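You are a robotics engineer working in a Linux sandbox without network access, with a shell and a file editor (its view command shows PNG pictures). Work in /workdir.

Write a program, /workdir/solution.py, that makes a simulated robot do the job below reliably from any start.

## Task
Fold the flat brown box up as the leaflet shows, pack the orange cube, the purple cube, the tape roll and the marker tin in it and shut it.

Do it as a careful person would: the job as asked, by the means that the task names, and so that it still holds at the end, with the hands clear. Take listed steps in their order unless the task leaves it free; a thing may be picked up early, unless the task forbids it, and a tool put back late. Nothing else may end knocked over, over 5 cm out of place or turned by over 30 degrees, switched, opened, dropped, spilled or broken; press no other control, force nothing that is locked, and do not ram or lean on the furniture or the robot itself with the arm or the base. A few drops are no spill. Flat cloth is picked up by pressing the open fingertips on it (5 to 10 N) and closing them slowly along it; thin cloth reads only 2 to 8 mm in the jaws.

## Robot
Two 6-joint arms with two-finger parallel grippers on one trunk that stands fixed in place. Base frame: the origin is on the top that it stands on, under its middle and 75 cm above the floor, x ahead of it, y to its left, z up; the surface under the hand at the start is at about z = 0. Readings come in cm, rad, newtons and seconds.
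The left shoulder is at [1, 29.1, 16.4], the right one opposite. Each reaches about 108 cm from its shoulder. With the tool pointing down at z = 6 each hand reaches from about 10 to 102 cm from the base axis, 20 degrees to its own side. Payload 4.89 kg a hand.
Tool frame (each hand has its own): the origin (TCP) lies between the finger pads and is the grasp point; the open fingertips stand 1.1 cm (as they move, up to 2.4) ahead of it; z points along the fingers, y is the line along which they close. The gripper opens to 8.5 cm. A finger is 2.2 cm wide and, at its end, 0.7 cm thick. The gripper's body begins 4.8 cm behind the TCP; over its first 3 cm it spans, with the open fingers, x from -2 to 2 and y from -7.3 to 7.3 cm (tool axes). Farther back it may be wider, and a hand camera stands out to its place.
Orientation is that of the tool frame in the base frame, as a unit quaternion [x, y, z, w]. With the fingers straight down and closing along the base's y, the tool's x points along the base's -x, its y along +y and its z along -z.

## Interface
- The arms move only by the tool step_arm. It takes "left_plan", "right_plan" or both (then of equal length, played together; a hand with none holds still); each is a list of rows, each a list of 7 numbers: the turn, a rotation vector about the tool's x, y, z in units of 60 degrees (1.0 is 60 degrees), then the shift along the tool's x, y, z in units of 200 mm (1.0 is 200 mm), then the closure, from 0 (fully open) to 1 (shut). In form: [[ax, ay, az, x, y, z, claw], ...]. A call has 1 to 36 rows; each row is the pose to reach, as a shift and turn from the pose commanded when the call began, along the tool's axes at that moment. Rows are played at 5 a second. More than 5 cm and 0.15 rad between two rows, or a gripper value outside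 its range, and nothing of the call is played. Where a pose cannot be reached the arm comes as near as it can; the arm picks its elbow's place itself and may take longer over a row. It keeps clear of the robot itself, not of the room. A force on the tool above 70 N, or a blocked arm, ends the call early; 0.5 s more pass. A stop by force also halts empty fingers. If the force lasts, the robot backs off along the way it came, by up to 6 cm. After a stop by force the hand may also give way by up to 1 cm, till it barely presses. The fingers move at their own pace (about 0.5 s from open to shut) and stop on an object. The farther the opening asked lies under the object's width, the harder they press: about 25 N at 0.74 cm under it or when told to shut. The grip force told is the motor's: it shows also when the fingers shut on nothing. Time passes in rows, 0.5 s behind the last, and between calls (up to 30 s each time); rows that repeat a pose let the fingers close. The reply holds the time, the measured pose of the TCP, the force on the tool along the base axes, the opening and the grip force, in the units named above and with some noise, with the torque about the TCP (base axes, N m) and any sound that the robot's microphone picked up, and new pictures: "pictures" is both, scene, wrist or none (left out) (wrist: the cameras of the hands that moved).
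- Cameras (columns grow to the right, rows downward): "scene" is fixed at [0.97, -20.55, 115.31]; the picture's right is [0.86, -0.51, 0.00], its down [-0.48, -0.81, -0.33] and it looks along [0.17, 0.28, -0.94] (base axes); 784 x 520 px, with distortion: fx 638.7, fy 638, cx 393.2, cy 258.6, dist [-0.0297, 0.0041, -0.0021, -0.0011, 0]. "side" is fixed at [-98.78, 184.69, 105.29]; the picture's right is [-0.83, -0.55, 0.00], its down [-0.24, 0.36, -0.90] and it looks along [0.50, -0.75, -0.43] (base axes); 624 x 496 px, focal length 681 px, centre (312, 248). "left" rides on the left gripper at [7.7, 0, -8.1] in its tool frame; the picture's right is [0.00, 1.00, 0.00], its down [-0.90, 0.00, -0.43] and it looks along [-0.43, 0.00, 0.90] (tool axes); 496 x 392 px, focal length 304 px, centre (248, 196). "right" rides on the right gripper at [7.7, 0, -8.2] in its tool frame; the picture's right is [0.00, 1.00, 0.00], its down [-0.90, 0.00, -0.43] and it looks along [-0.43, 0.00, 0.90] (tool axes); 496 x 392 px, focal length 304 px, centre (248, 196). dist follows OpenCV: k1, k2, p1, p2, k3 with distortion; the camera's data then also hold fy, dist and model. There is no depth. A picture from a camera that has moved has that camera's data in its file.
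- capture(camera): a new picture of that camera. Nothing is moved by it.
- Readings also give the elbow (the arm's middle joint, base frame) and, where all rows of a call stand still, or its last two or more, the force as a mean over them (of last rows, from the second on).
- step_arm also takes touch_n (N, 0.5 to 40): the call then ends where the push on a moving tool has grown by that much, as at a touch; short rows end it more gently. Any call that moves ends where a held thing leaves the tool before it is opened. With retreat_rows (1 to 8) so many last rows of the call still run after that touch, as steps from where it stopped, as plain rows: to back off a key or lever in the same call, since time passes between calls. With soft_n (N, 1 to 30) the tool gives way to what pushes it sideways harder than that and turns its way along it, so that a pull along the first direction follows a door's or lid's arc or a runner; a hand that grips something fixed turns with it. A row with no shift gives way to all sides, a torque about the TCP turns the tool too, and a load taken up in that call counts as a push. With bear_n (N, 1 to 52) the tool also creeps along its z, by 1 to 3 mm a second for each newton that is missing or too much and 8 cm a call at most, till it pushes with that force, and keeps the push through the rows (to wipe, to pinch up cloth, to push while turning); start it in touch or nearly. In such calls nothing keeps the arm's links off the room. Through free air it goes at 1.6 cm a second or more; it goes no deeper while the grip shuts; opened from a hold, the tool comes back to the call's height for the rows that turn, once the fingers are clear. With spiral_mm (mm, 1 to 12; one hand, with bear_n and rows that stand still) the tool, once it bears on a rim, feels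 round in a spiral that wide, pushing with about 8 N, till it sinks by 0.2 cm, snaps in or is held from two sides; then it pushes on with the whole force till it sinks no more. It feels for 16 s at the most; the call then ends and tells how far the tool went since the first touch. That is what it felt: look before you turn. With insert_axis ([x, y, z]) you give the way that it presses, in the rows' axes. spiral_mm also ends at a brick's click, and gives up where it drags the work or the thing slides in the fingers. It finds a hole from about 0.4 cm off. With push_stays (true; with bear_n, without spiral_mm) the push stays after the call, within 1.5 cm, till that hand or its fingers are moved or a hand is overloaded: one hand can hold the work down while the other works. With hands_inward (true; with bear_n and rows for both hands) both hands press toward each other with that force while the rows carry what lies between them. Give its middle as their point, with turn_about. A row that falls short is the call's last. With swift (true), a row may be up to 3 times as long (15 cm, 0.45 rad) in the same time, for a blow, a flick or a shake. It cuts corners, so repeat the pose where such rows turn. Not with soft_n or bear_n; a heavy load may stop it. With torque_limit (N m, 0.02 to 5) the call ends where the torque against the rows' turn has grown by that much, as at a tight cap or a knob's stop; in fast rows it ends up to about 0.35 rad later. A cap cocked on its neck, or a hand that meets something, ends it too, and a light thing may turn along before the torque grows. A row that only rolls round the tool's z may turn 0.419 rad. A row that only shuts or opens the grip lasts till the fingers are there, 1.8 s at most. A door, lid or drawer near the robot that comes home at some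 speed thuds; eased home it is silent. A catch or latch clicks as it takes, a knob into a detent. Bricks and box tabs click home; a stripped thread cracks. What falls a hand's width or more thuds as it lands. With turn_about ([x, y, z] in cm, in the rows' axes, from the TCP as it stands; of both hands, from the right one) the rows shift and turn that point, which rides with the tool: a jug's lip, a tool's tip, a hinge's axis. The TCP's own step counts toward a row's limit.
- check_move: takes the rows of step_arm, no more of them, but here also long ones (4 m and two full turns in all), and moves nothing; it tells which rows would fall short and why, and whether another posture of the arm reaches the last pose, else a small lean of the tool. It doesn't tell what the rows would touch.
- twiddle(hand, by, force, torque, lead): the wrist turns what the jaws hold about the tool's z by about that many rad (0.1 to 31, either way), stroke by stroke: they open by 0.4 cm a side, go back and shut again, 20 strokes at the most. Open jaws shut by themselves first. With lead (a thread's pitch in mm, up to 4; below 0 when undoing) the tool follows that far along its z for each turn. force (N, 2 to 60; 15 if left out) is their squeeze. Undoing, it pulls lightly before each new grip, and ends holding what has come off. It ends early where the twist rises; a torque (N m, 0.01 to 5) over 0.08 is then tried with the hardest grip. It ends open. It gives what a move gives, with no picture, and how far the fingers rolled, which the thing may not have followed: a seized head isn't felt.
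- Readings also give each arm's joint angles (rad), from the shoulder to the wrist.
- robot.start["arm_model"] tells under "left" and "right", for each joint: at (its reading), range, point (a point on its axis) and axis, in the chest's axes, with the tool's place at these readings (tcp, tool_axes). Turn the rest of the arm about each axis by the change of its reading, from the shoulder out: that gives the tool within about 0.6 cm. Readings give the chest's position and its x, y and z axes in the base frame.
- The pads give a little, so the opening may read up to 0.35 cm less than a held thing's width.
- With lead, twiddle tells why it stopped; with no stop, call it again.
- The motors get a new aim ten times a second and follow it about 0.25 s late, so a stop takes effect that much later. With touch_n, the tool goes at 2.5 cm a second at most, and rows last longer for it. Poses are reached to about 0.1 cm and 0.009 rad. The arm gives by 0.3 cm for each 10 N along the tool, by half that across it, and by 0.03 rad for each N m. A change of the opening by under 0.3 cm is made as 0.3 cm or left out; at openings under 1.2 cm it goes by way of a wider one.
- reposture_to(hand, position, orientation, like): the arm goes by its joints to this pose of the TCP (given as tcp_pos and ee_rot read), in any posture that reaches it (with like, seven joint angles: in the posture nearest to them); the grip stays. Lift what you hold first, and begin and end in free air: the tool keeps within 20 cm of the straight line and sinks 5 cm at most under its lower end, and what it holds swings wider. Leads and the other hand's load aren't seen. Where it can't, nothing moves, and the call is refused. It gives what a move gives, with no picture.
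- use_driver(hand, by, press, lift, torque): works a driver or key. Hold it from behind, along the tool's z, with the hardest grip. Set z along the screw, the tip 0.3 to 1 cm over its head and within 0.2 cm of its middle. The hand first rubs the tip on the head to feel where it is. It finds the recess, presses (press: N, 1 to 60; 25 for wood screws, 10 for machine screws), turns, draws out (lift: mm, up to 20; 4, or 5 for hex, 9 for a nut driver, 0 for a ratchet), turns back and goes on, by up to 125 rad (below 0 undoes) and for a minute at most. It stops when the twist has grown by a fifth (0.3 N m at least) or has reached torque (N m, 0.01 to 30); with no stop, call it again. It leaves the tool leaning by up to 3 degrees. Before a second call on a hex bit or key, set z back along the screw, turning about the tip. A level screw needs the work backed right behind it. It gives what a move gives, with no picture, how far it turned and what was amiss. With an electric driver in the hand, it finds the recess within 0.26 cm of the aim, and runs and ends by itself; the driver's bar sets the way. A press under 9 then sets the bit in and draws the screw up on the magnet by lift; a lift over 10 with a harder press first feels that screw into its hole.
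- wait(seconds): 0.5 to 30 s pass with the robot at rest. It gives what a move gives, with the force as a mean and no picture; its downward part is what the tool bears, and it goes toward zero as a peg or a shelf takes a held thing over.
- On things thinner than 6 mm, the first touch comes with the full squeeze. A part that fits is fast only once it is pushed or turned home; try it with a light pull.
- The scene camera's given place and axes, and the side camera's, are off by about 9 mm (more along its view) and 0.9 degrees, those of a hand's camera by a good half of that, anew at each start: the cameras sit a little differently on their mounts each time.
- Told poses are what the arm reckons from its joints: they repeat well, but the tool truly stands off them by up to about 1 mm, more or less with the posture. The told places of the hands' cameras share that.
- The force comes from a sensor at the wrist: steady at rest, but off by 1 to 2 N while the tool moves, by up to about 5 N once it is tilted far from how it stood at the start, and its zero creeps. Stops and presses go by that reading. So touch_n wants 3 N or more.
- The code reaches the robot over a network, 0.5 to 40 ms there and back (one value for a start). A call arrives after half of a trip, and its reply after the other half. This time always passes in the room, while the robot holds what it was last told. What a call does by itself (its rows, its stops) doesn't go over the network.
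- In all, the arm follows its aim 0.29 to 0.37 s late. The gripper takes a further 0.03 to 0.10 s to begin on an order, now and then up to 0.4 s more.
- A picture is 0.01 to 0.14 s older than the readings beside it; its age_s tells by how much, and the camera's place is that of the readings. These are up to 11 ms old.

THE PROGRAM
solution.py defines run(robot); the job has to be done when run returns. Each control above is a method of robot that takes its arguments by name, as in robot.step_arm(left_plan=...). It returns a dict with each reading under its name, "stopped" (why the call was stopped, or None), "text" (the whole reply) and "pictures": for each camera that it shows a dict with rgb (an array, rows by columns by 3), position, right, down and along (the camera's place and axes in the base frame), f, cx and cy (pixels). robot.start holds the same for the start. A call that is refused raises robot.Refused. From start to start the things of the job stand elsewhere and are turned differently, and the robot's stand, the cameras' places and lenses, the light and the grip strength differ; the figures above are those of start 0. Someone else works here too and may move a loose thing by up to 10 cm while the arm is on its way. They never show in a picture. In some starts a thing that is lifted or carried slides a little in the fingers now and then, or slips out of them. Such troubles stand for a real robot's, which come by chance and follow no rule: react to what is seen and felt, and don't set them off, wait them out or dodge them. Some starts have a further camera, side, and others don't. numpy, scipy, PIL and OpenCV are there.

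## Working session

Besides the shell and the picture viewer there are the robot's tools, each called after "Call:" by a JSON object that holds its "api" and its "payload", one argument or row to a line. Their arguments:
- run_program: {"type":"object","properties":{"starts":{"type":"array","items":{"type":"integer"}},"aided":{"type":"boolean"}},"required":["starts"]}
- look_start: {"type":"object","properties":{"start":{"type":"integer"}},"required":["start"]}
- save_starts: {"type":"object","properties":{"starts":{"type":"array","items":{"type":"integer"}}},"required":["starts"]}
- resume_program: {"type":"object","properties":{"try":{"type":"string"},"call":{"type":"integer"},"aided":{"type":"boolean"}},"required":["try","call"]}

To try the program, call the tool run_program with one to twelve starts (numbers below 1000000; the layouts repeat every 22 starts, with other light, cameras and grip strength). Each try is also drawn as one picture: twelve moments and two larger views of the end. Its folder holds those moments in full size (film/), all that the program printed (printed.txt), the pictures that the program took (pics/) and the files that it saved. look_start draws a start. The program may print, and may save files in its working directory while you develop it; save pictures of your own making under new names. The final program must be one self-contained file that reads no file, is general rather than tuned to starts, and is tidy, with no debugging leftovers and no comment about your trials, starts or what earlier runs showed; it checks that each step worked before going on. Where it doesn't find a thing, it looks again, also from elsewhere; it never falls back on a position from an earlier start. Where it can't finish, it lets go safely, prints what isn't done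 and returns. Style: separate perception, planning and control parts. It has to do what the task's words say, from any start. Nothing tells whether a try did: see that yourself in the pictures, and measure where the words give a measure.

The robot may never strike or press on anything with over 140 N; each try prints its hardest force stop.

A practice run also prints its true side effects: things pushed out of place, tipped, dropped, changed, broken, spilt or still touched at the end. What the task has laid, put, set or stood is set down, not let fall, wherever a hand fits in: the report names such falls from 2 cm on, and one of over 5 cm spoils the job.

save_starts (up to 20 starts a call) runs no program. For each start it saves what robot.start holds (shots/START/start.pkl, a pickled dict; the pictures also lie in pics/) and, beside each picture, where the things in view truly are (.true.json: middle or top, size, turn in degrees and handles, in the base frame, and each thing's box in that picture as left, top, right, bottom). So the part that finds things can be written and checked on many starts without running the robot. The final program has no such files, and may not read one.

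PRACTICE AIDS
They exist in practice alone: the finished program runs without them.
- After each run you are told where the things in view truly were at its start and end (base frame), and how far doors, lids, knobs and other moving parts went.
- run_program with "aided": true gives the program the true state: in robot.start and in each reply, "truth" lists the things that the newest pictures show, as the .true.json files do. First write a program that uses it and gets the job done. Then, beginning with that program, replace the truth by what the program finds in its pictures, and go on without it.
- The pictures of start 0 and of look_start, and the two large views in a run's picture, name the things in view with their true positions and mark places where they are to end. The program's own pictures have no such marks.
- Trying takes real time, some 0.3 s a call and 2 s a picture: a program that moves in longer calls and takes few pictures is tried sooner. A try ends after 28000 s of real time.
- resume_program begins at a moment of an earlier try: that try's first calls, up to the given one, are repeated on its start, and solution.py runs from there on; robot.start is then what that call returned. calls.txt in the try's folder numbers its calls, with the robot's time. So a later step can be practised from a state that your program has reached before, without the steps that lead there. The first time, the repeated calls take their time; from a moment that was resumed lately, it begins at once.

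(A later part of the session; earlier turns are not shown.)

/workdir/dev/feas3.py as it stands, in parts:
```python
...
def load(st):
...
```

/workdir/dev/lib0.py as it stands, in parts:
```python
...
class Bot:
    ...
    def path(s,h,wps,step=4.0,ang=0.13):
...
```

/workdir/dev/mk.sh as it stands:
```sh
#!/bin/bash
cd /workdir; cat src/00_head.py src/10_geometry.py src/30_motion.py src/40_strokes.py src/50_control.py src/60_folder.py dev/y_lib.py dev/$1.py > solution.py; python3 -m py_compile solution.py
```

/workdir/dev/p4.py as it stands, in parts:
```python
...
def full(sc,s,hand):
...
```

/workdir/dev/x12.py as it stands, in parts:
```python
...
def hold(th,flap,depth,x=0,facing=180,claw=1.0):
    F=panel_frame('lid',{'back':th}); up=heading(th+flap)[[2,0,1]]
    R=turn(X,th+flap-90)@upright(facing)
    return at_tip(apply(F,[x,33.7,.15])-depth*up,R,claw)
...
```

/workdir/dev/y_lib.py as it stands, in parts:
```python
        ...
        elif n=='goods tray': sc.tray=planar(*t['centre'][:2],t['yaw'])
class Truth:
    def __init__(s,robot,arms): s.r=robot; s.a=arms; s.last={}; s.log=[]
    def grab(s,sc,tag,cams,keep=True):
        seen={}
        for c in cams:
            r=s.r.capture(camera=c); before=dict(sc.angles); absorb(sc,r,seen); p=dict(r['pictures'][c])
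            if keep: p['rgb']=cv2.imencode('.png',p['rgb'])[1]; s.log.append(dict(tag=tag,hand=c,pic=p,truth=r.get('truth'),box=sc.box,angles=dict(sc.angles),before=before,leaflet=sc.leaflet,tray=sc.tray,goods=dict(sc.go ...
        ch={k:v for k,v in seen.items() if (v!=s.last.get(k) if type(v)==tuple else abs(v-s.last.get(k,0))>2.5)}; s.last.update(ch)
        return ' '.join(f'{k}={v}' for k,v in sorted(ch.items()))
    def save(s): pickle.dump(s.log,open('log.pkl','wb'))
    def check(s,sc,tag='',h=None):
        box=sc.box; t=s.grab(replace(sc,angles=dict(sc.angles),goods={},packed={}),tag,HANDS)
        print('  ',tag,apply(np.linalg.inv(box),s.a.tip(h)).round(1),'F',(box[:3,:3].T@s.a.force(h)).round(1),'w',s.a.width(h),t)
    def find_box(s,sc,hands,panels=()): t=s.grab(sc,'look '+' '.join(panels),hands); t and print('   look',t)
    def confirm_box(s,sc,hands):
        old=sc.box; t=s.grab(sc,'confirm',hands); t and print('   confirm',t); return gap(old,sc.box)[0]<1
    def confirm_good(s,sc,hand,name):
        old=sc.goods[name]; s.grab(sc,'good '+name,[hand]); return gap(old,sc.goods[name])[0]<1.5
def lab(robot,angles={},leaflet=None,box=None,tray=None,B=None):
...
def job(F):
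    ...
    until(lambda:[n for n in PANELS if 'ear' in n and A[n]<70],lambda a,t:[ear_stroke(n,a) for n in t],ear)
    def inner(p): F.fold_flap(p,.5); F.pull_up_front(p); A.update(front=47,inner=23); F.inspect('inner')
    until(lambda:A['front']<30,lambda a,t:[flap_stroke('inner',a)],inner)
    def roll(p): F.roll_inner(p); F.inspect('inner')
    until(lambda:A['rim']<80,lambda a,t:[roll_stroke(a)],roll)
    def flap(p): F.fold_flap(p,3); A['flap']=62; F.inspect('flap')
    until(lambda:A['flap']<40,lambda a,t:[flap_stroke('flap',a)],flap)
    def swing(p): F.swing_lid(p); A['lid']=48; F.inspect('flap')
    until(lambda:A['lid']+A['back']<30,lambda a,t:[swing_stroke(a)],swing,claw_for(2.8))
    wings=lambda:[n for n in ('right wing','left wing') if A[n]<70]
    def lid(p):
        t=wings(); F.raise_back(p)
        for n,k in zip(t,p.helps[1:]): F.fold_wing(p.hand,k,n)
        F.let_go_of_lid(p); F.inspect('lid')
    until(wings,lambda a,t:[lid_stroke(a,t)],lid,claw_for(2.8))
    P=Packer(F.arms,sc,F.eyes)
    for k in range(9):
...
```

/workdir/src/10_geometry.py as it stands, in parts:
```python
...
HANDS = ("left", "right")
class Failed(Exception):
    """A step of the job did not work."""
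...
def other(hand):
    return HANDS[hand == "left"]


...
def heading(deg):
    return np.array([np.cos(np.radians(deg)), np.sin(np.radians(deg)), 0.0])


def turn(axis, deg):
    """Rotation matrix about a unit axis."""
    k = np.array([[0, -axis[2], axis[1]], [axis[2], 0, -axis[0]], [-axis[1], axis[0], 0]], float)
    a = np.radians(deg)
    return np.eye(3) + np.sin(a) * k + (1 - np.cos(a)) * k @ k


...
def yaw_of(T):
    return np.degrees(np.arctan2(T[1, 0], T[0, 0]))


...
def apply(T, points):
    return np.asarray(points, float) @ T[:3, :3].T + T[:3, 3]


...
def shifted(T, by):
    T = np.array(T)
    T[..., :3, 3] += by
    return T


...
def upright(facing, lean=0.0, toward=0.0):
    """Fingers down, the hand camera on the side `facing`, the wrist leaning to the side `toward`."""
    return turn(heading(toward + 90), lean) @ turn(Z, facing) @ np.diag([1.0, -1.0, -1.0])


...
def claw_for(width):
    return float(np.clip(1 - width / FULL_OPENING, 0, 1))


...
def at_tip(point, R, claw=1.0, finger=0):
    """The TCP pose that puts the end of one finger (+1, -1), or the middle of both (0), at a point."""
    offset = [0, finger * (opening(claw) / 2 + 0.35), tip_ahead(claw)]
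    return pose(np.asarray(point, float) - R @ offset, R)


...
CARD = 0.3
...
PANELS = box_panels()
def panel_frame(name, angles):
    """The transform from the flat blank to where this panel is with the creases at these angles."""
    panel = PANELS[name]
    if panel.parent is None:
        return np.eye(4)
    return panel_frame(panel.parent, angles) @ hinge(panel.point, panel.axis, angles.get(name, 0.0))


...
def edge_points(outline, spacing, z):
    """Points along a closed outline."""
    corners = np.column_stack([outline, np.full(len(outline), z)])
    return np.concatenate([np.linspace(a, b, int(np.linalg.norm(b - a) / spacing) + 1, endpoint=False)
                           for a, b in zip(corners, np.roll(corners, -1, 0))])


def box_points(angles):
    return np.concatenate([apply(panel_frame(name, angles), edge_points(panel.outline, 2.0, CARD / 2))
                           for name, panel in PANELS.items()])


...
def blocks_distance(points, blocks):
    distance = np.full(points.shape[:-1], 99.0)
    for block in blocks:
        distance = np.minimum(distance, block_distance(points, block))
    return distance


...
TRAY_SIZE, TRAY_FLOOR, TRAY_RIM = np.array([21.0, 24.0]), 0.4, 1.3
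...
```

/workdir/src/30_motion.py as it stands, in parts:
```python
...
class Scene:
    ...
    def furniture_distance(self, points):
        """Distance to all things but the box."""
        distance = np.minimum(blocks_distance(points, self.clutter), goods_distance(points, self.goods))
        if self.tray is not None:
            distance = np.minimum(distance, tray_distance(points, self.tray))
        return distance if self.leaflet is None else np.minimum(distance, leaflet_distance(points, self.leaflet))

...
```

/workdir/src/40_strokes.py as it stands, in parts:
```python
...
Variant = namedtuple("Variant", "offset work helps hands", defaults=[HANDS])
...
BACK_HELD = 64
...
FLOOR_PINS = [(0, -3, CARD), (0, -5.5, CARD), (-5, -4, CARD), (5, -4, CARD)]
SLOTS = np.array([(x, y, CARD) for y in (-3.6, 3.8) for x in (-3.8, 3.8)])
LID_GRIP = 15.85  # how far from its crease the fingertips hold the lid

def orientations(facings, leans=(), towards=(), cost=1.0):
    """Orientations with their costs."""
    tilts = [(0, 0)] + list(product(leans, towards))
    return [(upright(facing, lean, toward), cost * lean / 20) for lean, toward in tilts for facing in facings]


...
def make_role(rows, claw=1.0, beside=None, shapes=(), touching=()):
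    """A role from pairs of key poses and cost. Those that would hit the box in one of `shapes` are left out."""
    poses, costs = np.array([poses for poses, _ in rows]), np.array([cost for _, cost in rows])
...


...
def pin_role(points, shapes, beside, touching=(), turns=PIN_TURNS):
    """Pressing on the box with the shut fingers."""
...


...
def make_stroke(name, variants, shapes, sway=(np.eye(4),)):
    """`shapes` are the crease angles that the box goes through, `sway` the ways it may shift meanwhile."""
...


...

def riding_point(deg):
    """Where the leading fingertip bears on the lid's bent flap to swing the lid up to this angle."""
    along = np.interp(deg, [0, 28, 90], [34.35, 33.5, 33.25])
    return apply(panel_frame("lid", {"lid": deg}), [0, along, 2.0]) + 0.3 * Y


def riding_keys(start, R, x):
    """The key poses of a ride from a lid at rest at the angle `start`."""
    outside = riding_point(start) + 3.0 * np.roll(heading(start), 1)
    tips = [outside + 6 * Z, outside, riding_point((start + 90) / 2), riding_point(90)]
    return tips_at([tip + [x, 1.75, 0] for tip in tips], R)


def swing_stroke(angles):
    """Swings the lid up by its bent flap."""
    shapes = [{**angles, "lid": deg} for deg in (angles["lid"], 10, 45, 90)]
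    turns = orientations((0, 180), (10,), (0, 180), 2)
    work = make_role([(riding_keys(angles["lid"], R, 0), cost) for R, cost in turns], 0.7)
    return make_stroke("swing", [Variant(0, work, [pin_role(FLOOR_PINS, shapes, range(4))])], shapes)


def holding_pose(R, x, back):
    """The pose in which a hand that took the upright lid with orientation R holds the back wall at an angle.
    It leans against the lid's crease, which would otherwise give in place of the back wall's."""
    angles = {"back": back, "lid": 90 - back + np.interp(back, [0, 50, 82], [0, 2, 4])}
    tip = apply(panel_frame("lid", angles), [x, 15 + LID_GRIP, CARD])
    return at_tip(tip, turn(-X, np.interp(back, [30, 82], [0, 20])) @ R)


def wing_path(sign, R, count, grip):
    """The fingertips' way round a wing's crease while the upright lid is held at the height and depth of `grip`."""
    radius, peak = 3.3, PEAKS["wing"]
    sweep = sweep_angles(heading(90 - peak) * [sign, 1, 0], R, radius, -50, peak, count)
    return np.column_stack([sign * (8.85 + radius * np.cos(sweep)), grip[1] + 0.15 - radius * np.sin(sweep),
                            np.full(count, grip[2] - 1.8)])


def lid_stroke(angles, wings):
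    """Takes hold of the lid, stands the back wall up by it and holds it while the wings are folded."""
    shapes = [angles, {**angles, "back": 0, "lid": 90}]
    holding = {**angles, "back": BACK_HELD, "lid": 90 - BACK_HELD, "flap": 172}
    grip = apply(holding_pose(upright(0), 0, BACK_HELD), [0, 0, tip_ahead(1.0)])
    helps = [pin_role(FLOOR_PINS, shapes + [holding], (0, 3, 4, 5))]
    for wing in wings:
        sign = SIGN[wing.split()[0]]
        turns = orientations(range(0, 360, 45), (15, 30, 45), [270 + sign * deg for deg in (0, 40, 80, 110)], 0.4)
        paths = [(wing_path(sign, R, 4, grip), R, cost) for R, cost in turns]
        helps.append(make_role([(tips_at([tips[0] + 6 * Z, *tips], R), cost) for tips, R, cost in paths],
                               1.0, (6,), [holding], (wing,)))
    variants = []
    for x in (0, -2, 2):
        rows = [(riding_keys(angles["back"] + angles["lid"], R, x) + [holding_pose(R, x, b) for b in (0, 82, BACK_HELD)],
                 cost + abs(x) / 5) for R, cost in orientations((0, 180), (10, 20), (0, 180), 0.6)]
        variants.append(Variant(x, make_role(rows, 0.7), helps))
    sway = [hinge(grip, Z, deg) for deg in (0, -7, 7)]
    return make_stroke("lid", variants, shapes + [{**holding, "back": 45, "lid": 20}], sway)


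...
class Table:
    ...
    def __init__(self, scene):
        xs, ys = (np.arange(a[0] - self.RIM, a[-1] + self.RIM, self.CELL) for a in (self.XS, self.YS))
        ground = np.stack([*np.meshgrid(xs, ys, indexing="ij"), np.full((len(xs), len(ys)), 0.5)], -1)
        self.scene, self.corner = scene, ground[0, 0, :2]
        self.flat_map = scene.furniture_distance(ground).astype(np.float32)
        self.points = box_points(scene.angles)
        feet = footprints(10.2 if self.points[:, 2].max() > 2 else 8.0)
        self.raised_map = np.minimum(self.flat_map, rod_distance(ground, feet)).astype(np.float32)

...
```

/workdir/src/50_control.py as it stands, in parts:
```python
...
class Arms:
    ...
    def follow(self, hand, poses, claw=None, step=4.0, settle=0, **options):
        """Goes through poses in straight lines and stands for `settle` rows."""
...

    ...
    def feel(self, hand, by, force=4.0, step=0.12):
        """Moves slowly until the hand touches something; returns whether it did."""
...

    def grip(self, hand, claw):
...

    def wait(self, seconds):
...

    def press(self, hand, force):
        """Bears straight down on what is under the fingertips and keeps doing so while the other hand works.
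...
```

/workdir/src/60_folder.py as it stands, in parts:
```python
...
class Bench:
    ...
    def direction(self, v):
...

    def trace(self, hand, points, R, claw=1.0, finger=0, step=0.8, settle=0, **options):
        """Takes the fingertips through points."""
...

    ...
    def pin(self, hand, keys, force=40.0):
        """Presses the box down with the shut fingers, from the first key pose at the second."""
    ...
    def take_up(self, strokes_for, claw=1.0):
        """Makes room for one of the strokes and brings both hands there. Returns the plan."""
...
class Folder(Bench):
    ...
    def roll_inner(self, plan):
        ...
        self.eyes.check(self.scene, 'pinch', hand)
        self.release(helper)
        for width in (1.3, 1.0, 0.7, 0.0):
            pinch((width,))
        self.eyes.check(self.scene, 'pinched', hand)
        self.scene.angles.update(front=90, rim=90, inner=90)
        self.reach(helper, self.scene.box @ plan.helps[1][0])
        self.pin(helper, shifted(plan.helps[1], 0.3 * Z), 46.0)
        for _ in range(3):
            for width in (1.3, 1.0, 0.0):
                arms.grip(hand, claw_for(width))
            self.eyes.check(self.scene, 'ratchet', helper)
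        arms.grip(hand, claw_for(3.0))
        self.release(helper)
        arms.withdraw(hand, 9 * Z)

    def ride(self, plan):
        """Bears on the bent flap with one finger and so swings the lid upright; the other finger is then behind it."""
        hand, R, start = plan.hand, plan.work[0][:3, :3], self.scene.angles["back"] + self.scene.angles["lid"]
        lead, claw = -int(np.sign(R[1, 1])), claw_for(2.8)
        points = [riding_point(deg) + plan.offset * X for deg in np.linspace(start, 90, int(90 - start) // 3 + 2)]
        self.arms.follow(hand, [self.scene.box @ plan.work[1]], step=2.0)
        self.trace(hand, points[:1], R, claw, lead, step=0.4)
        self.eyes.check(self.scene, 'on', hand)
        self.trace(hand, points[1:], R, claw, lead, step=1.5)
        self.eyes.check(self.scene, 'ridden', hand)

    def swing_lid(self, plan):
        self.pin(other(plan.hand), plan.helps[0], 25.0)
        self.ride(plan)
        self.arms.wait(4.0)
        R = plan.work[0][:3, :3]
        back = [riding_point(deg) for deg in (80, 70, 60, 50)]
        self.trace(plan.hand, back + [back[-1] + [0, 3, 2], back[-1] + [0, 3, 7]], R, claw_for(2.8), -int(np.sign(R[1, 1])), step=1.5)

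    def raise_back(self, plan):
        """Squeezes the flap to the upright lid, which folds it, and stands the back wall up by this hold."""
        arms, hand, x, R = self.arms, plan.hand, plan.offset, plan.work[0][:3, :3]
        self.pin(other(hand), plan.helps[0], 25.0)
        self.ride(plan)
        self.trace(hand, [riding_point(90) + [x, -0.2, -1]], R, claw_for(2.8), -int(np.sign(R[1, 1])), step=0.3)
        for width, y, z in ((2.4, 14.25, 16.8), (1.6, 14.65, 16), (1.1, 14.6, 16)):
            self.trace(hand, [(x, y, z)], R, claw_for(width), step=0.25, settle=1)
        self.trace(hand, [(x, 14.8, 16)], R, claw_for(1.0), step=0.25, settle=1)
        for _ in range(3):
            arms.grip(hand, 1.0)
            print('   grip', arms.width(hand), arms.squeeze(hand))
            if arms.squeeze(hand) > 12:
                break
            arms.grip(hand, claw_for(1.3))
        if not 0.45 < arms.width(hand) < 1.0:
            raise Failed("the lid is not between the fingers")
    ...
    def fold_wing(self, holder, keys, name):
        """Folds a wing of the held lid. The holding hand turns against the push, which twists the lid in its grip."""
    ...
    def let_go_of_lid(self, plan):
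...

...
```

```bash
cd /workdir && cat > dev/lg.py <<'E'
import pickle,sys,cv2,numpy as np
# lg.py run  -> list ; lg.py run out cols scale idx...
L=pickle.load(open(f'/workdir/runs/{sys.argv[1]}/log.pkl','rb'))
if len(sys.argv)==2: print(' '.join(f"{i}:{e['tag'].replace(' ','_')}/{e['hand'][0]}" for i,e in enumerate(L))); sys.exit()
cols,sc=int(sys.argv[3]),float(sys.argv[4]); ims=[]
for i in map(int,sys.argv[5:]):
    e=L[i]; im=cv2.imdecode(e['pic']['rgb'],1)[...,::-1].copy(); im=cv2.resize(im,(int(496*sc),int(392*sc)),interpolation=cv2.INTER_CUBIC if sc>1 else cv2.INTER_AREA)
    im=np.clip(im.astype(float)*min(2.0,235/np.percentile(im,99)),0,255).astype(np.uint8)
    cv2.putText(im,f"{i} {e['tag']} {e['hand']}",(4,14),0,0.5,(0,255,255),1); ims.append(im)
ims+=[0*ims[0]]*(-len(ims)%cols)
cv2.imwrite(f'/workdir/view/{sys.argv[2]}.png',np.vstack([np.hstack(ims[k:k+cols]) for k in range(0,len(ims),cols)]))
E
python3 dev/lg.py 075_start0 | tr ' ' '\n' | tail -32 | tr '\n' ' '; echo; grep -v "edge\|press\|pin " runs/075_start4/printed.txt | head -50 | cut -c1-150; grep -n "ridden" -B3 -A12 runs/075_start11/printed.txt | cut -c1-150 | head -40
```

```text
96:look_flap/l 97:confirm/l 98:look_/l 99:confirm/l 100:confirm/r 101:on/l 102:on/r 103:ridden/l 104:ridden/r 105:look_flap/r 106:confirm/r 107:look_/r 108:confirm/l 109:confirm/r 110:on/l 111:on/r 112:ridden/l 113:ridden/r 114:look_/l 115:confirm/l 116:confirm/r 117:on/l 118:on/r 119:ridden/l 120:ridden/r 121:look_/l 122:confirm/l 123:confirm/r 124:on/l 125:on/r 126:ridden/l 127:ridden/r 
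plan right side right 2.2 1.9 off 0 z [ 0.  0. -1.] t 62
   peak [6.6 0.1 2.6] F [ 1.2 -0.6 10.4] w 0.0 BOX=(14.8, 20.1, 0.1, 6.0, 0) RBE=-18.5 RFE=-18.5 Rside=142.9
   look BOX=(14.7, 20.2, 0.2, 6.0, 0) RBE=-5.6 RFE=-5.7 Rside=83.5
  move to [15. 19.] 25.0 for left side 2.6
   look BOX=(15.0, 18.9, 0.2, 25.0, 0)
plan left side left 2.7 2.1 off 0 z [ 0.  0. -1.] t 140
   peak [-6.5 -0.1  2.5] F [-2.5 -1.1 10.1] w 0.0 BOX=(15.1, 19.0, 0.1, 25.0, 0) LBE=-22.1 LFE=-22.1 Lside=144.1
   look BOX=(15.0, 18.9, 0.2, 25.0, 0) LBE=-8.5 LFE=-8.4 Lside=84.2
plan right front ear right 2.2 1.9 off 0 z [ 0.  0. -1.] t 187
   peak [ 6.1 -6.8  2. ] F [-0.8 -0.2  0.3] w 0.0 BOX=(15.0, 18.9, 0.1, 25.0, 0) RFE=145.6
   look BOX=(15.0, 19.0, 0.2, 25.0, 0) RFE=82.3
  move to [18. 22.] 25.0 for left front ear 2.9
   look BOX=(18.1, 21.9, 0.2, 25.0, 0)
plan left front ear right 3.0 2.7 off 0 z [ 0.  0. -1.] t 261
   peak [-6.4 -6.4  2. ] F [-0.1 -0.3  0.3] w 0.0 BOX=(18.1, 21.9, 0.1, 25.0, 0) LFE=150.4 Lside=79.5
   look BOX=(18.1, 21.9, 0.2, 25.0, 0) LFE=85.0
  move to [ 8. 17.] 65.0 for left back ear 3.0
   look BOX=(8.0, 17.0, 0.2, 65.0, 0)
plan left back ear left 3.0 2.7 off 0 z [ 0.  0. -1.] t 338
   peak [-6.3  6.8  2. ] F [ 0.7  0.7 -0.1] w 0.0 BOX=(8.1, 17.0, 0.2, 65.0, 0) LBE=148.6
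   look BOX=(8.0, 17.0, 0.2, 65.0, 0) LBE=84.1
  move to [12. 16.] -15.0 for right back ear 2.7
   look BOX=(12.0, 16.0, 0.2, -15.0, 0)
plan right back ear left 2.7 1.5 off 0 z [-0.1  0.  -1. ] t 428
   peak [6.1 6.7 2.1] F [-0.7  0.6 -0.2] w 0.0 RBE=148.8 Rside=79.0
   look RBE=84.1
  move to [22. 22.] 10.0 for inner 3.0
   look BOX=(22.1, 21.9, 0.2, 10.0, 0) Lside=84.7
plan inner right 3.0 2.4 off 0 z [ 0.  0. -1.] t 494
   peak [ -0.  -14.2   4.1] F [-0.  -1.8  2.8] w 0.0 BOX=(22.2, 22.0, 0.1, 10.0, 0) inner=105.6 rim=11.9
   pinched [ -0.1 -15.6   2.3] F [-0.6  0.7  0.1] w 0.33 front=3.2 inner=79.9 rim=6.3
   look BOX=(22.0, 22.0, 0.2, 9.0, 0) front=46.3 inner=24.3 rim=1.9
  move to [16. 16.] 75.0 for roll 3.0
   look BOX=(15.9, 16.0, 0.2, 75.0, 0) Rside=83.9
plan roll left 3.0 2.0 off 5 z [-0.2  0.  -1. ] t 600
   arc [ 5.  -6.8  5.8] F [ 0.8 -1.8  3.9] w 0.0 BOX=(15.9, 16.0, 0.1, 75.0, 0) LFE=91.4 RFE=91.3 front=90.6 inner=84.5 rim=11.9
   down [ 4.9 -8.2  2.5] F [-2.8 13.2 18. ] w 5.59 inner=111.2 rim=22.8
   pinch [ 5.  -9.1  2. ] F [0.7 2.  1.2] w 2.04 Rside=86.8 inner=118.1 rim=43.2
   pinched [ 5.  -9.6  2. ] F [ 0.1  0.4 -0.7] w 0.93 BOX=(16.0, 16.0, 0.2, 75.0, 0) Lside=87.7 inner=121.2 rim=58.2
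   ratchet [-6.  -9.5  5.2] F [-3.4  3.8 45.6] w 0.0 inner=89.9 rim=90.6
   ratchet [-6.  -9.5  5.2] F [-2.8  3.4 45.1] w 0.0 BOX=(16.0, 16.1, 0.2, 75.0, 0)
   ratchet [-5.9 -9.5  5.2] F [-1.7  3.3 44.8] w 0.0 
   look BOX=(15.9, 15.9, 0.2, 75.0, 0) Rside=89.4
plan flap left 1.8 1.2 off 0 z [ 0.  0. -1.] t 680
   peak [-0.1 33.3  3.6] F [ 2.8 -1.6 17.4] w 0.0 BOX=(16.0, 15.9, 0.2, 75.0, 0) flap=106.1
   look BOX=(16.0, 15.8, 0.2, 75.0, 0) flap=59.3
  move to [12. 16.] 80.0 for swing 3.0
   look BOX=(12.0, 16.0, 0.2, 80.0, 0)
plan swing left 3.0 3.0 off 0 z [ 0.  0. -1.] t 747
   on [-0.  36.5  2. ] F [-1.3  3.   0.1] w 2.77 flap=92.3
83-   press [-4.5 -3.2 23.8] [-2.7  0.1 25.4] [0. 0. 0.]
84-   pin [ 0.  -5.5  0.3] [ 0.  0. -1.] [-2.7  0.1 25.4]
85-   on [ 0.  36.5  2. ] F [0.4 2.5 1.7] w 2.76 flap=93.3
86:   ridden [ 0.  15.2 18.5] F [1.7 1.3 4.9] w 3.01 flap=100.0 lid=85.7
87-   look flap=61.7 lid=38.4
88-plan lid left 2.5 1.6 off 0 z [-0.2  0.  -1. ] t 628
89-   press [-5.3 -4.  25.9] [-2.5 -0.1 24.8] [-0.01 -0.01  0.  ]
90-   pin [-0.  -5.5  0.3] [ 0.  0. -1.] [-2.5 -0.1 24.8]
91-   on [ 0.  30.4 13.2] F [-0.6  2.1  2.3] w 2.79 flap=98.2
92:   ridden [-0.  15.2 18.6] F [-0.   0.8  5.3] w 3.04 lid=85.7
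93-   grip 0.71 11.7
94-   grip 0.71 7.9
95-   grip 0.71 27.9
96-   back up [ 0.   9.6 21. ] F [ 0.5  4.8 -3.8] w 1.21 flap=163.9 lid=-1.2 rim=88.9
97-   wing [12.2 11.9 18.9] F [1.7 8.  1.6] w 0.0 BOX=(19.5, -13.6, 0.5, -15.0, 2) LBE=87.2 RBE=87.2 Rwing=14.7 back=59.5 flap=172.0 lid=23.0
98-       0.99 [-0.15, -0.02, -0.8]
99-   wing [12.1 10.6 18.9] F [1.6 8.5 0.6] w 0.0 BOX=(19.1, -13.9, 0.6, -16.0, 2) Rwing=28.0
100-       1.21 [-0.08, -0.1, -0.84]
101-   wing [11.6  9.5 18.9] F [5.3 8.  1.6] w 0.0 BOX=(18.5, -13.7, 0.6, -17.0, 3) Rwing=39.7
102-       1.24 [0.0, 0.03, -0.88]
103-   wing [10.4  8.4 18.9] F [9.2 4.1 0.7] w 0.0 BOX=(17.3, -13.3, 0.7, -20.0, 3) Rwing=59.7 back=56.1
104-       1.21 [-0.01, 0.12, -0.63]
```

```bash
cd /workdir && python3 dev/lg.py 075_start0 a 3 0.9 103 110 112 119 124 126; python3 - <<'E'
import pickle,numpy as np
L=pickle.load(open('/workdir/runs/075_start4/log.pkl','rb'))
last=None
for i,e in enumerate(L):
    for t in e['truth'] or []:
        if t['name']=='tape roll' and t['centre']!=last: last=t['centre']; print(i,e['tag'],last,e['box'][:2,3].round(1),e['reply']['time_s'], e['tray'] is not None and e['tray'][:2,3])
E
```

```text
0 survey [28.8, -15.8, 1.4] [14.8 20.1] 10.4 False
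25 peak [28.8, -15.9, 1.4] [15.  18.9] 223.2 [ 22.1 -17.2]
36 look  [30.4, -18.5, 1.4] [ 8. 17.] 338.3 [ 22.1 -17.3]
43 look  [28.1, -20.0, 1.4] [12. 16.] 428.5 [ 22.1 -17.3]
```

View /workdir/view/a.png

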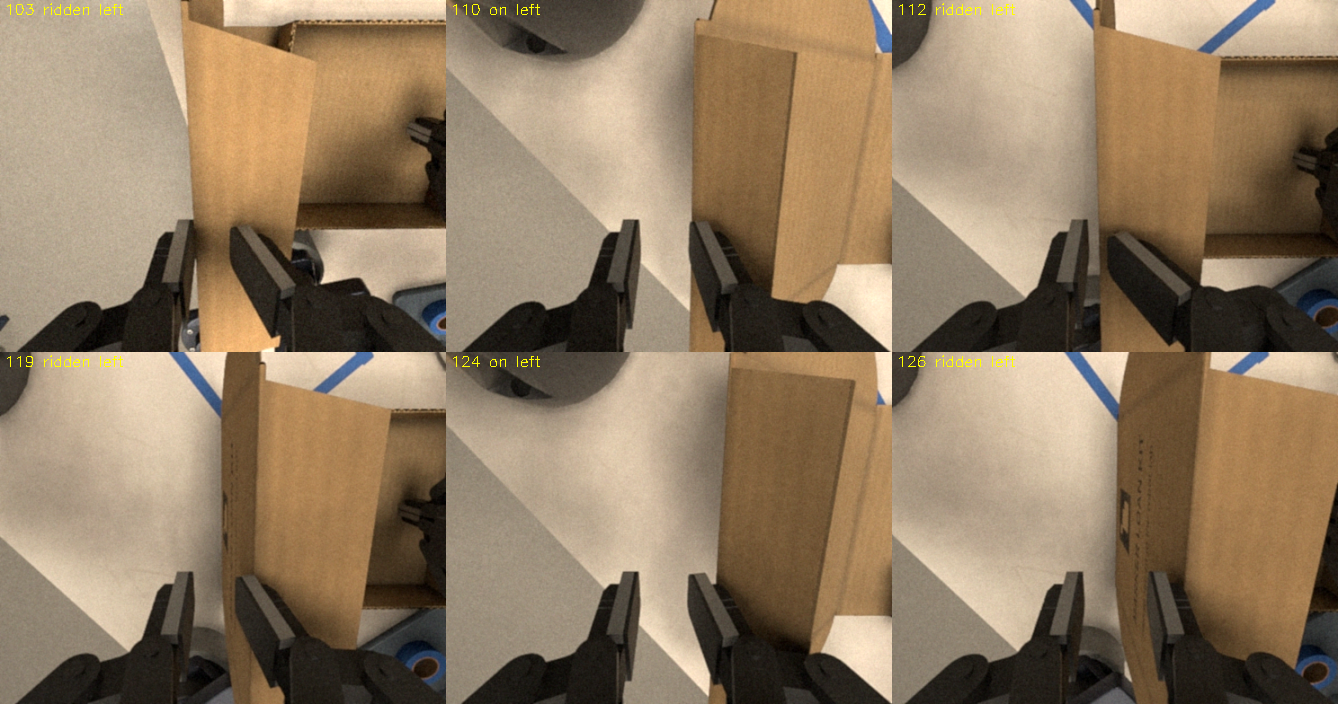

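```bash
cd /workdir; python3 dev/lg.py 075_start11 | tr ' ' '\n' | tail -62 | tr '\n' ' '; echo; grep -n "plan swing\|plan lid" runs/075_start11/printed.txt; awk '$2>575 && $2<632 || $2>885' runs/075_start11/calls.txt | tr '\n' ';'; n=$(python3 -c "
import pickle;print(len(pickle.load(open('runs/075_start11/log.pkl','rb'))))"); python3 dev/lg.py 075_start11 a 2 1.2 $((n-2)) $((n-1))
```

```text
70:look_inner/l 71:confirm/l 72:confirm/r 73:peak/l 74:peak/r 75:look_flap/r 76:confirm/l 77:look_/l 78:confirm/l 79:confirm/r 80:on/l 81:on/r 82:ridden/l 83:ridden/r 84:look_flap/r 85:confirm/l 86:confirm/r 87:on/l 88:on/r 89:ridden/l 90:ridden/r 91:back_up/l 92:back_up/r 93:wing/l 94:wing/r 95:wing/l 96:wing/r 97:wing/l 98:wing/r 99:wing/l 100:wing/r 101:wing/l 102:wing/r 103:wing/l 104:wing/r 105:wing/l 106:wing/r 107:wing/l 108:wing/r 109:wing/l 110:wing/r 111:wing/l 112:wing/r 113:look_lid/l 114:good_tape_roll/r 115:confirm/r 116:look_/r 117:good_marker_tin/r 118:look_/l 119:good_marker_tin/r 120:confirm/r 121:look_/r 122:good_orange_cube/r 123:confirm/r 124:look_/l 125:good_purple_cube/r 126:confirm/r 127:look_/l 128:confirm/l 129:confirm/r 130:half/l 131:half/r 
82:plan swing left 3.0 3.0 off 0 z [ 0.  0. -1.] t 589
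88:plan lid left 2.5 1.6 off 0 z [-0.2  0.  -1. ] t 628
291 581.9 s step_arm;292 583.3 s step_arm;293 584.8 s step_arm;294 588.8 s step_arm;295 588.8 s capture;296 592.3 s step_arm;297 596.1 s step_arm;298 596.1 s capture;299 596.2 s capture;300 597.8 s step_arm;301 600.1 s step_arm;302 602.7 s step_arm;303 604.1 s step_arm;304 605.3 s step_arm;305 607.5 s step_arm;306 607.6 s capture;307 607.6 s capture;308 614.4 s step_arm;309 614.5 s capture;310 614.5 s capture;311 619.0 s wait;312 623.5 s step_arm;313 624.9 s step_arm;314 628.0 s step_arm;315 628.0 s capture;316 631.9 s step_arm;457 886.6 s step_arm;458 888.1 s step_arm;459 889.7 s step_arm;460 892.3 s step_arm;461 892.4 s capture;462 896.2 s step_arm;463 901.6 s step_arm;464 904.6 s step_arm;465 904.6 s capture;466 904.7 s capture;467 906.3 s step_arm;468 908.5 s step_arm;469 911.1 s step_arm;470 912.5 s step_arm;471 914.1 s step_arm;472 917.8 s step_arm;473 923.0 s step_arm;474 923.0 s capture;475 923.1 s capture;476 924.5 s step_arm;477 925.7 s step_arm;
```

View /workdir/view/a.png

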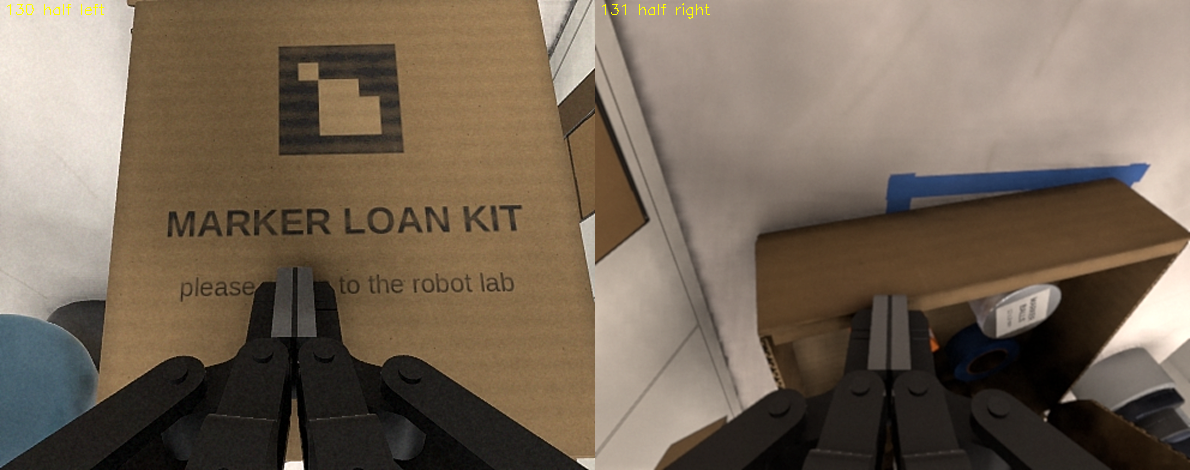

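```bash
cd /workdir && cat > dev/ed.py <<'E'
def edit(p,pairs):
    p='/workdir/'+p; s=open(p).read()
    for a,b in pairs:
        assert s.count(a)==1,(a,s.count(a))
        s=s.replace(a,b)
    open(p,'w').write(s)
def between(p,a,b,new):
    p='/workdir/'+p; s=open(p).read(); assert s.count(a)==1,(a,s.count(a)); i=s.index(a); j=s.index(b,i+1) if b else len(s)
    open(p,'w').write(s[:i]+new+s[j:])
E
python3 - <<'E'
import sys; sys.path.insert(0,'dev')
from ed import *
between('src/40_strokes.py','def riding_point(deg):','def holding_pose(','''def riding_point(deg):
    """Where the leading fingertip bears on the lid's bent flap to swing the lid up to this angle."""
    along = np.interp(deg, [0, 28, 90], [34.6, 33.5, 33.25])
    return apply(panel_frame("lid", {"lid": deg}), [0, along, 2.0]) + 0.3 * Y


def riding_pose(R, point, lean=15.0, width=0.0):
    """The pose with the leading fingertip at a point and the wrist leaning toward the box's front."""
    return at_tip(point, turn(X, lean) @ R, claw_for(width), -np.sign(R[1, 1]))


def riding_keys(start, R, x):
    """The key poses of a ride from a lid at rest at the angle `start`."""
    outside = riding_point(start) + 4.0 * Y
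    tips = [outside + 7 * Z, outside, riding_point((start + 90) / 2), riding_point(90)]
    return [riding_pose(R, tip + x * X) for tip in tips]


def swing_stroke(angles):
    """Swings the lid up by its bent flap."""
    shapes = [{**angles, "lid": deg} for deg in (angles["lid"], 10, 45, 90)]
    turns = orientations((0, 180), (10,), (0, 180), 2)
    work = make_role([(riding_keys(angles["lid"], R, 0), cost) for R, cost in turns])
    return make_stroke("swing", [Variant(0, work, [pin_role(FLOOR_PINS, shapes, range(4))])], shapes)


''')
edit('src/40_strokes.py',[
("LID_GRIP = 15.85 ","LID_GRIP = 14.8 "),
("np.full(count, grip[2] - 1.8)])","np.full(count, grip[2] + 0.3)])"),
("        self.flat_map = scene.furniture_distance(ground).astype(np.float32)\n",
 "        tray = [] if scene.tray is None else [(scene.tray, np.array([*TRAY_SIZE / 2, 9]))]\n        self.flat_map = np.minimum(scene.furniture_distance(ground), blocks_distance(ground, tray)).astype(np.float32) - 0.5\n"),
])
edit('src/10_geometry.py',[("edge_points(panel.outline, 2.0, CARD / 2))\n                           for","edge_points(panel.outline, 1.2, CARD / 2))\n                           for")])
between('src/60_folder.py','    def ride(self, plan):','        for _ in range(3):\n            arms.grip(hand, 1.0)','''    def ride(self, plan):
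        """Bears on the bent flap with the shut fingers and so swings the lid upright. Returns the hand's own
        orientation, without the lean that the ride adds."""
        arms, hand, box, angles = self.arms, plan.hand, self.scene.box, self.scene.angles
        R, start = turn(X, -15) @ plan.work[0][:3, :3], angles["back"] + angles["lid"]
        poses = [box @ riding_pose(R, riding_point(deg) + plan.offset * X) for deg in np.linspace(start, 90, int(90 - start) // 3 + 2)]
        arms.follow(hand, [box @ plan.work[1]], step=2.0)
        arms.follow(hand, poses[:1], step=0.4)
        self.eyes.check(self.scene, 'on', hand)
        arms.follow(hand, poses[1:], step=1.5, settle=2)
        self.eyes.check(self.scene, 'ridden', hand)
        return R

    def swing_lid(self, plan):
        self.pin(other(plan.hand), plan.helps[0], 25.0)
        R = self.ride(plan)
        self.arms.wait(4.0)
        back = [riding_point(deg) for deg in (80, 70, 60, 50)]
        back += [back[-1] + [0, 4, 1], back[-1] + [0, 5, 7]]
        self.arms.follow(plan.hand, [self.scene.box @ riding_pose(R, point) for point in back], step=1.5)

    def raise_back(self, plan):
        """Squeezes the flap to the upright lid, which folds it, and stands the back wall up by this hold."""
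        arms, hand, x = self.arms, plan.hand, plan.offset
        self.pin(other(hand), plan.helps[0], 25.0)
        R, top = self.ride(plan), riding_point(90) + x * X
        for shift, lean, width in (([0, 0, 0], 15, 1.5), ([0, 0, 0], 15, 3.0), ([0, 0, 0], 15, 4.5), ([0, 0, -0.3], 0, 4.5),
                                   ([0, -0.1, -0.6], 0, 3.6), ([0, -0.2, -1], 0, 2.8)):
            arms.follow(hand, [self.scene.box @ riding_pose(R, top + shift, lean, width)], claw_for(width), step=0.35)
            self.eyes.check(replace(self.scene, angles=dict(self.scene.angles)), 'open', hand)
        for width, y, z in ((2.4, 14.25, 16.8), (1.6, 14.65, 16), (1.1, 14.6, LID_GRIP + 0.15)):
            self.trace(hand, [(x, y, z)], R, claw_for(width), step=0.25, settle=1)
        self.trace(hand, [(x, 14.8, LID_GRIP + 0.15)], R, claw_for(1.0), step=0.25, settle=1)
        self.eyes.check(replace(self.scene, angles=dict(self.scene.angles)), 'squeezed', hand)
''')
edit('dev/y_lib.py',[("tag,HANDS)\n","tag,HANDS+('scene',)*s.scene_too)\n"),("class Truth:\n","class Truth:\n    scene_too=False\n"),
("ch={k:v for k,v in seen.items() if (v!=s.last.get(k) if type(v)==tuple else abs(v-s.last.get(k,0))>2.5)}","ch={k:v for k,v in seen.items() if (v!=s.last.get(k) if type(v)==tuple else abs(v-s.last.get(k,0))>1.5)}")])
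E
cat > dev/z2.py <<'E'
UP={n:85 for n in PANELS if 'ear' in n or 'side' in n}; UP.update(front=90,rim=90,inner=90)
def run(robot):
    F,a,sc,E=lab(robot,dict(UP,flap=60),(49.2,-23,-90),None,(12.5,-68.8,-47),B=True); a.claw={'left':1.0,'right':1.0}; E.scene_too=True; A=sc.angles
    E.grab(sc,'',['scene']); print(sc.box[:2,3],yaw_of(sc.box))
    try:
        W=['right wing','left wing']
        p=F.take_up(lambda:[lid_stroke(A,W)]); F.raise_back(p)
        for n,k in zip(W,p.helps[1:]): F.fold_wing(p.hand,k,n)
        F.let_go_of_lid(p); E.check(sc,'end',p.hand)
    except Failed as e: print('FAILED',e)
    E.save()
E
dev/mk.sh z2
```

```text
(no output)
```

Call:
{"api": "resume_program", "payload": {
  "try": "075_start11",
  "call": 295,
  "aided": true
}}

```text
start 11: the program ran to its end; ended at 634 s after 50 calls; force stops 0; side effects: parcel is still touched; picture: runs/076_start11/film.png
truly, at the start (base frame, cm): flat brown box middle [9.6, -22.1, 0.2], turned 10.0 degrees; orange cube middle [13.2, -61.8, 2.1], turned -40.0 degrees; flat brown box inside top [9.6, -22.0, 0.3], turned 10.0 degrees; purple cube middle [19.5, -68.7, 2.1], turned -52.0 degrees; tape roll middle [5.4, -68.9, 1.4], turned -47.0 degrees; marker tin middle [11.8, -75.8, 1.9], turned -47.0 degrees; flat box leaflet middle [49.2, -23.0, 13.3], turned -90.0 degrees; small white box middle [48.1, 10.1, 3.4], turned -90.0 degrees; mailer box lid middle [74.0, -39.7, 7.5], turned to -0.0 degrees (shut 0.0, open 125.0); violet test lamp middle [43.6, -83.6, 4.2], turned 142.0 degrees; flat brown box right back ear middle [19.1, -7.8, 0.2], turned to 0.0 degrees (shut 90.0, open 0.0); large mailer box middle [77.2, -39.8, 4.1], turned -91.0 degrees; flat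 brown box right side middle [21.3, -20.0, 0.2], turned to 0.0 degrees (shut 90.0, open 0.0); test lamp switch middle [41.7, -86.1, 3.0], turned to 7.0 degrees (shut -7.0, open 7.0); flat brown box right lid wing middle [15.9, 4.1, 0.2], turned to 0.0 degrees (shut 90.0, open 0.0); flat brown box right front ear middle [23.5, -32.3, 0.2], turned to -0.0 degrees (shut 90.0, open 0.0)
truly, at the end (base frame, cm): flat brown box middle [22.0, -10.9, 0.2], turned -10.0 degrees; orange cube middle [13.2, -61.8, 2.1], turned -40.0 degrees; flat brown box inside top [22.0, -10.7, 0.3], turned -10.0 degrees; purple cube middle [19.5, -68.7, 2.1], turned -52.0 degrees; tape roll middle [5.4, -68.9, 1.4], turned -47.0 degrees; marker tin middle [11.8, -75.8, 1.9], turned -47.0 degrees; flat brown box inner wall middle [20.4, -19.9, 2.7], turned to 87.9 degrees (shut 90.0, open 0.0); flat brown box front wall middle [20.3, -20.6, 2.7], turned to 89.4 degrees (shut 90.0, open 0.0); flat brown box wall top middle [20.4, -20.3, 5.1], turned to 91.2 degrees (shut 90.0, open 0.0); flat brown box right front ear middle [26.8, -21.4, 2.7], turned to 89.6 degrees (shut 90.0, open 0.0); flat brown box left front ear middle [14.0, -19.2, 2.7], turned to 89.6 degrees (shut 90.0, open 0.0); flat brown box right side middle [31.3, -12.5, 2.7], turned to 89.6 degrees (shut 90.0, open 0.0); flat brown box left side middle [12.7, -9.3, 2.7], turned to 89.4 degrees (shut 90.0, open 0.0); flat brown box right back ear middle [30.2, -2.2, 2.7], turned to 82.7 degrees (shut 90.0, open 0.0); flat brown box left back ear middle [17.1, 0.1, 2.7], turned to 81.4 degrees (shut 90.0, open 0.0); flat brown box back wall middle [24.1, 1.4, 0.2], turned to 0.0 degrees (shut 90.0, open 0.0)
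truly, parts that move: mailer box lid turns from 0 (shut) to 125 (open) degrees: -0 at the start, -0 to -0 on the way, -0 at the end; flat brown box right back ear turns from 90 (shut) to 0 (open) degrees: 0 at the start, -19.4 to 147.2 on the way, 82.7 at the end; flat brown box right side turns from 90 (shut) to 0 (open) degrees: 0 at the start, 0 to 143.2 on the way, 89.6 at the end; test lamp switch turns from -7 (shut) to 7 (open) degrees: 7 at the start, 7 to 7 on the way, 7 at the end; flat brown box right lid wing turns from 90 (shut) to 0 (open) degrees: 0 at the start, 0 to 0.4 on the way, 0.4 at the end; flat brown box right front ear turns from 90 (shut) to 0 (open) degrees: -0 at the start, -19.5 to 144.3 on the way, 89.6 at the end; table scale tare button slides from 0 (shut) to 2 (open) mm: -0 at the start, -0 to -0 on the way, -0 at the end; flat brown box back wall turns from 90 (shut) to 0 (open) degrees: -0 at the start, -0.6 to 0.8 on the way, 0 at the end
[ 22.  -10.9] -10.0
plan lid left 2.6 1.7 off 0 z [-0.2  0.3 -1. ] t 589
   confirm RFE=89.6 inner=87.9
   press [-4.8 -3.1 23. ] [-2.3 -3.  25. ] [-0.01  0.    0.  ]
   pin [ 0.1 -5.5  0.3] [ 0.  0. -1.] [-2.3 -3.  25. ]
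   on [ 0.  35.2  2.1] F [-0.7  2.4  0. ] w 0.0 flap=97.3
   ridden [ 0.  13.8 18.5] F [0.5 0.7 0.3] w 0.0 
   open [-0.1 14.4 18.7] F [1.  0.6 0.1] w 1.49 
   open [ 0.  15.2 18.9] F [ 1.   0.3 -0.2] w 3.01 
   open [ 0.  15.9 19.1] F [0.7 0.2 0.4] w 4.5 
   open [ 0.  16.  18.1] F [-0.4  0.1  0.4] w 4.5 
   open [-0.  15.4 17.8] F [0.2 1.  0.7] w 3.6 
   open [-0.  15.  17.4] F [0.5 0.8 0.7] w 2.85 
   squeezed [ 0.  14.8 14.9] F [0.  0.  0.4] w 1.05 
   grip 0.0 22.3
FAILED the lid is not between the fingers
```

```bash
cd /workdir && python3 - <<'E'
import sys; sys.path.insert(0,'dev')
from ed import *
between('src/40_strokes.py','def riding_point(deg):','def holding_pose(','''def behind_lid(deg, depth):
    """A point just behind the lid, `depth` under its far edge, with the lid at this angle."""
    below = np.interp(deg, [75, 90], [0, 1]) * (heading(deg)[0] * Y + (heading(deg)[1] - 1) * Z) + Z
    edge = apply(panel_frame("lid", {"lid": deg}), [0, 33.7, CARD / 2])
    return edge + 0.2 * Y - depth * below


def riding_pose(R, point, lean, width=RIDING_WIDTH):
    """The pose with the inner edge of the rear fingertip at a point and the wrist leaning back."""
    R, rear = turn(-X, lean) @ R, np.sign(R[1, 1])
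    return at_tip(point + 0.35 * rear * R[:, 1], R, claw_for(width), rear)


def riding_way(start, end):
    """The rear fingertip's places, and the leans, that swing the lid from one angle to another."""
    degs, first = np.linspace(start, end, int(abs(end - start)) // 4 + 2), np.interp(start, [0, 8, 30], [0.1, 1.0, 1.8])
    depths = np.interp(degs, [max(start, 40), max(start + 20, 70), 110], [first, 1.2, 0.8])
    return np.array([behind_lid(*both) for both in zip(degs, depths)]), np.interp(degs, [80, 120], [10, 25])


def riding_keys(start, end, R, x):
    """The key poses of a ride from a lid at rest at the angle `start`."""
    points, leans = riding_way(start, end)
    keys = [(points[0] + [0, 3, 8], leans[0]), (points[0] + [0, 3, 0.5], leans[0])]
    keys += [(points[i], leans[i]) for i in (len(points) // 2, -1)]
    return [riding_pose(R, point + x * X, lean) for point, lean in keys]


def swing_stroke(angles):
    """Swings the lid up, so that it stays off the table."""
    shapes = [{**angles, "lid": deg} for deg in (angles["lid"], 10, 45, 90)]
    turns = orientations((0, 180), (10,), (0, 180), 2)
    work = make_role([(riding_keys(angles["lid"], 90, R, 0), cost) for R, cost in turns], claw_for(RIDING_WIDTH))
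    return make_stroke("swing", [Variant(0, work, [pin_role(FLOOR_PINS, shapes, range(4))])], shapes)


''')
edit('src/40_strokes.py',[
("LID_GRIP = 14.8 ","RIDING_WIDTH, LID_OVER = 6.4, 120\nLID_GRIP = 14.8 "),
('shapes = [angles, {**angles, "back": 0, "lid": 90}]','shapes = [angles] + [{**angles, "back": 0, "lid": deg} for deg in (90, LID_OVER)]'),
('rows = [(riding_keys(angles["back"] + angles["lid"], R, x) + [holding_pose(R, x, b) for b in (0, 82, BACK_HELD)],\n                 cost + abs(x) / 5)',
 'rows = [(riding_keys(angles["back"] + angles["lid"], LID_OVER, R, x)\n                 + [holding_pose(R, x, back) for back in (0, 82, BACK_HELD)], cost + abs(x) / 5)\n               '),
("make_role(rows, 0.7), helps)","make_role(rows, 0.5), helps)"),
])
between('src/60_folder.py','    def ride(self, plan):','        for _ in range(3):\n            arms.grip(hand, 1.0)','''    def ride(self, plan, end):
        """Bears on the lid's far edge with the inside of the rear finger and so swings the lid up to an angle.
        Returns the hand's orientation without the lean that the ride adds."""
        arms, hand, box, angles = self.arms, plan.hand, self.scene.box, self.scene.angles
        points, leans = riding_way(angles["back"] + angles["lid"], end)
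        R = turn(X, leans[0]) @ plan.work[0][:3, :3]
        poses = np.array([box @ riding_pose(R, point + plan.offset * X, lean) for point, lean in zip(points, leans)])
        self.pin(other(hand), plan.helps[0])
        arms.follow(hand, [box @ plan.work[1]], step=2.0, settle=1)
        if not arms.feel(hand, -0.7 * Z):
            arms.shift(hand, 0.05 * Z)
        arms.shift(hand, self.direction(-2.0 * Y), step=0.5, settle=1)
        t=arms.feel(hand, self.direction(-1.6 * Y), 5.0); print('   bears',t,box[:3,:3].T@(arms.aim[hand]-poses[0])[:3,3])
        fading = np.clip(1.5 - np.arange(len(poses)) / 10, 0, 1)[:, None]
        self.eyes.check(self.scene, 'on', hand)
        arms.follow(hand, shifted(poses, fading * ((arms.aim[hand] - poses[0])[:3, 3] + self.direction(-0.05 * Y))), step=1.5, settle=2)
        self.eyes.check(self.scene, 'ridden', hand)
        return R

    def swing_lid(self, plan):
        R = self.ride(plan, 90)
        self.arms.wait(4.0)
        back = [behind_lid(deg, 1.2) for deg in (80, 70, 60, 50)]
        back += [back[-1] + [0, 5, -1], back[-1] + [0, 5, 6]]
        self.arms.follow(plan.hand, [self.scene.box @ riding_pose(R, point, 10) for point in back], step=1.5)

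    def raise_back(self, plan):
        """Squeezes the flap to the upright lid, which folds it, and stands the back wall up by this hold."""
        arms, hand, x, R = self.arms, plan.hand, plan.offset, self.ride(plan, LID_OVER)
        arms.press(other(hand), 25.0)
        for deg, depth, lean, width in ((LID_OVER, 0.8, 25, 3.0), (108, 0.8, 12, 3.0), (98, 1.0, 0, 3.0), (92, 1.5, 0, 2.8), (90, 2.1, 0, 2.4),
                                        (90, 2.9, 0, 1.6), (90, 18.7 - LID_GRIP, 0, 1.1), (89.7, 18.7 - LID_GRIP, 0, 1.0)):
            goal = self.scene.box @ riding_pose(R, behind_lid(deg, depth) + x * X, lean, width)
            arms.follow(hand, [goal], claw_for(width), step=0.4, settle=2)
            self.eyes.check(replace(self.scene, angles=dict(self.scene.angles)), 'open', hand)
            if arms.width(hand) > width + 0.7:
                raise Failed("the flap does not fold between the fingers")
''')
E
sed -i 's/p=F.take_up(lambda:\[lid_stroke(A,W)\])/p=F.take_up(lambda:[lid_stroke(A,W)],claw_for(RIDING_WIDTH))/' dev/z2.py; sed -i 's/claw_for(2.8))/claw_for(RIDING_WIDTH))/' dev/y_lib.py; dev/mk.sh z2
```

```text
(no output)
```

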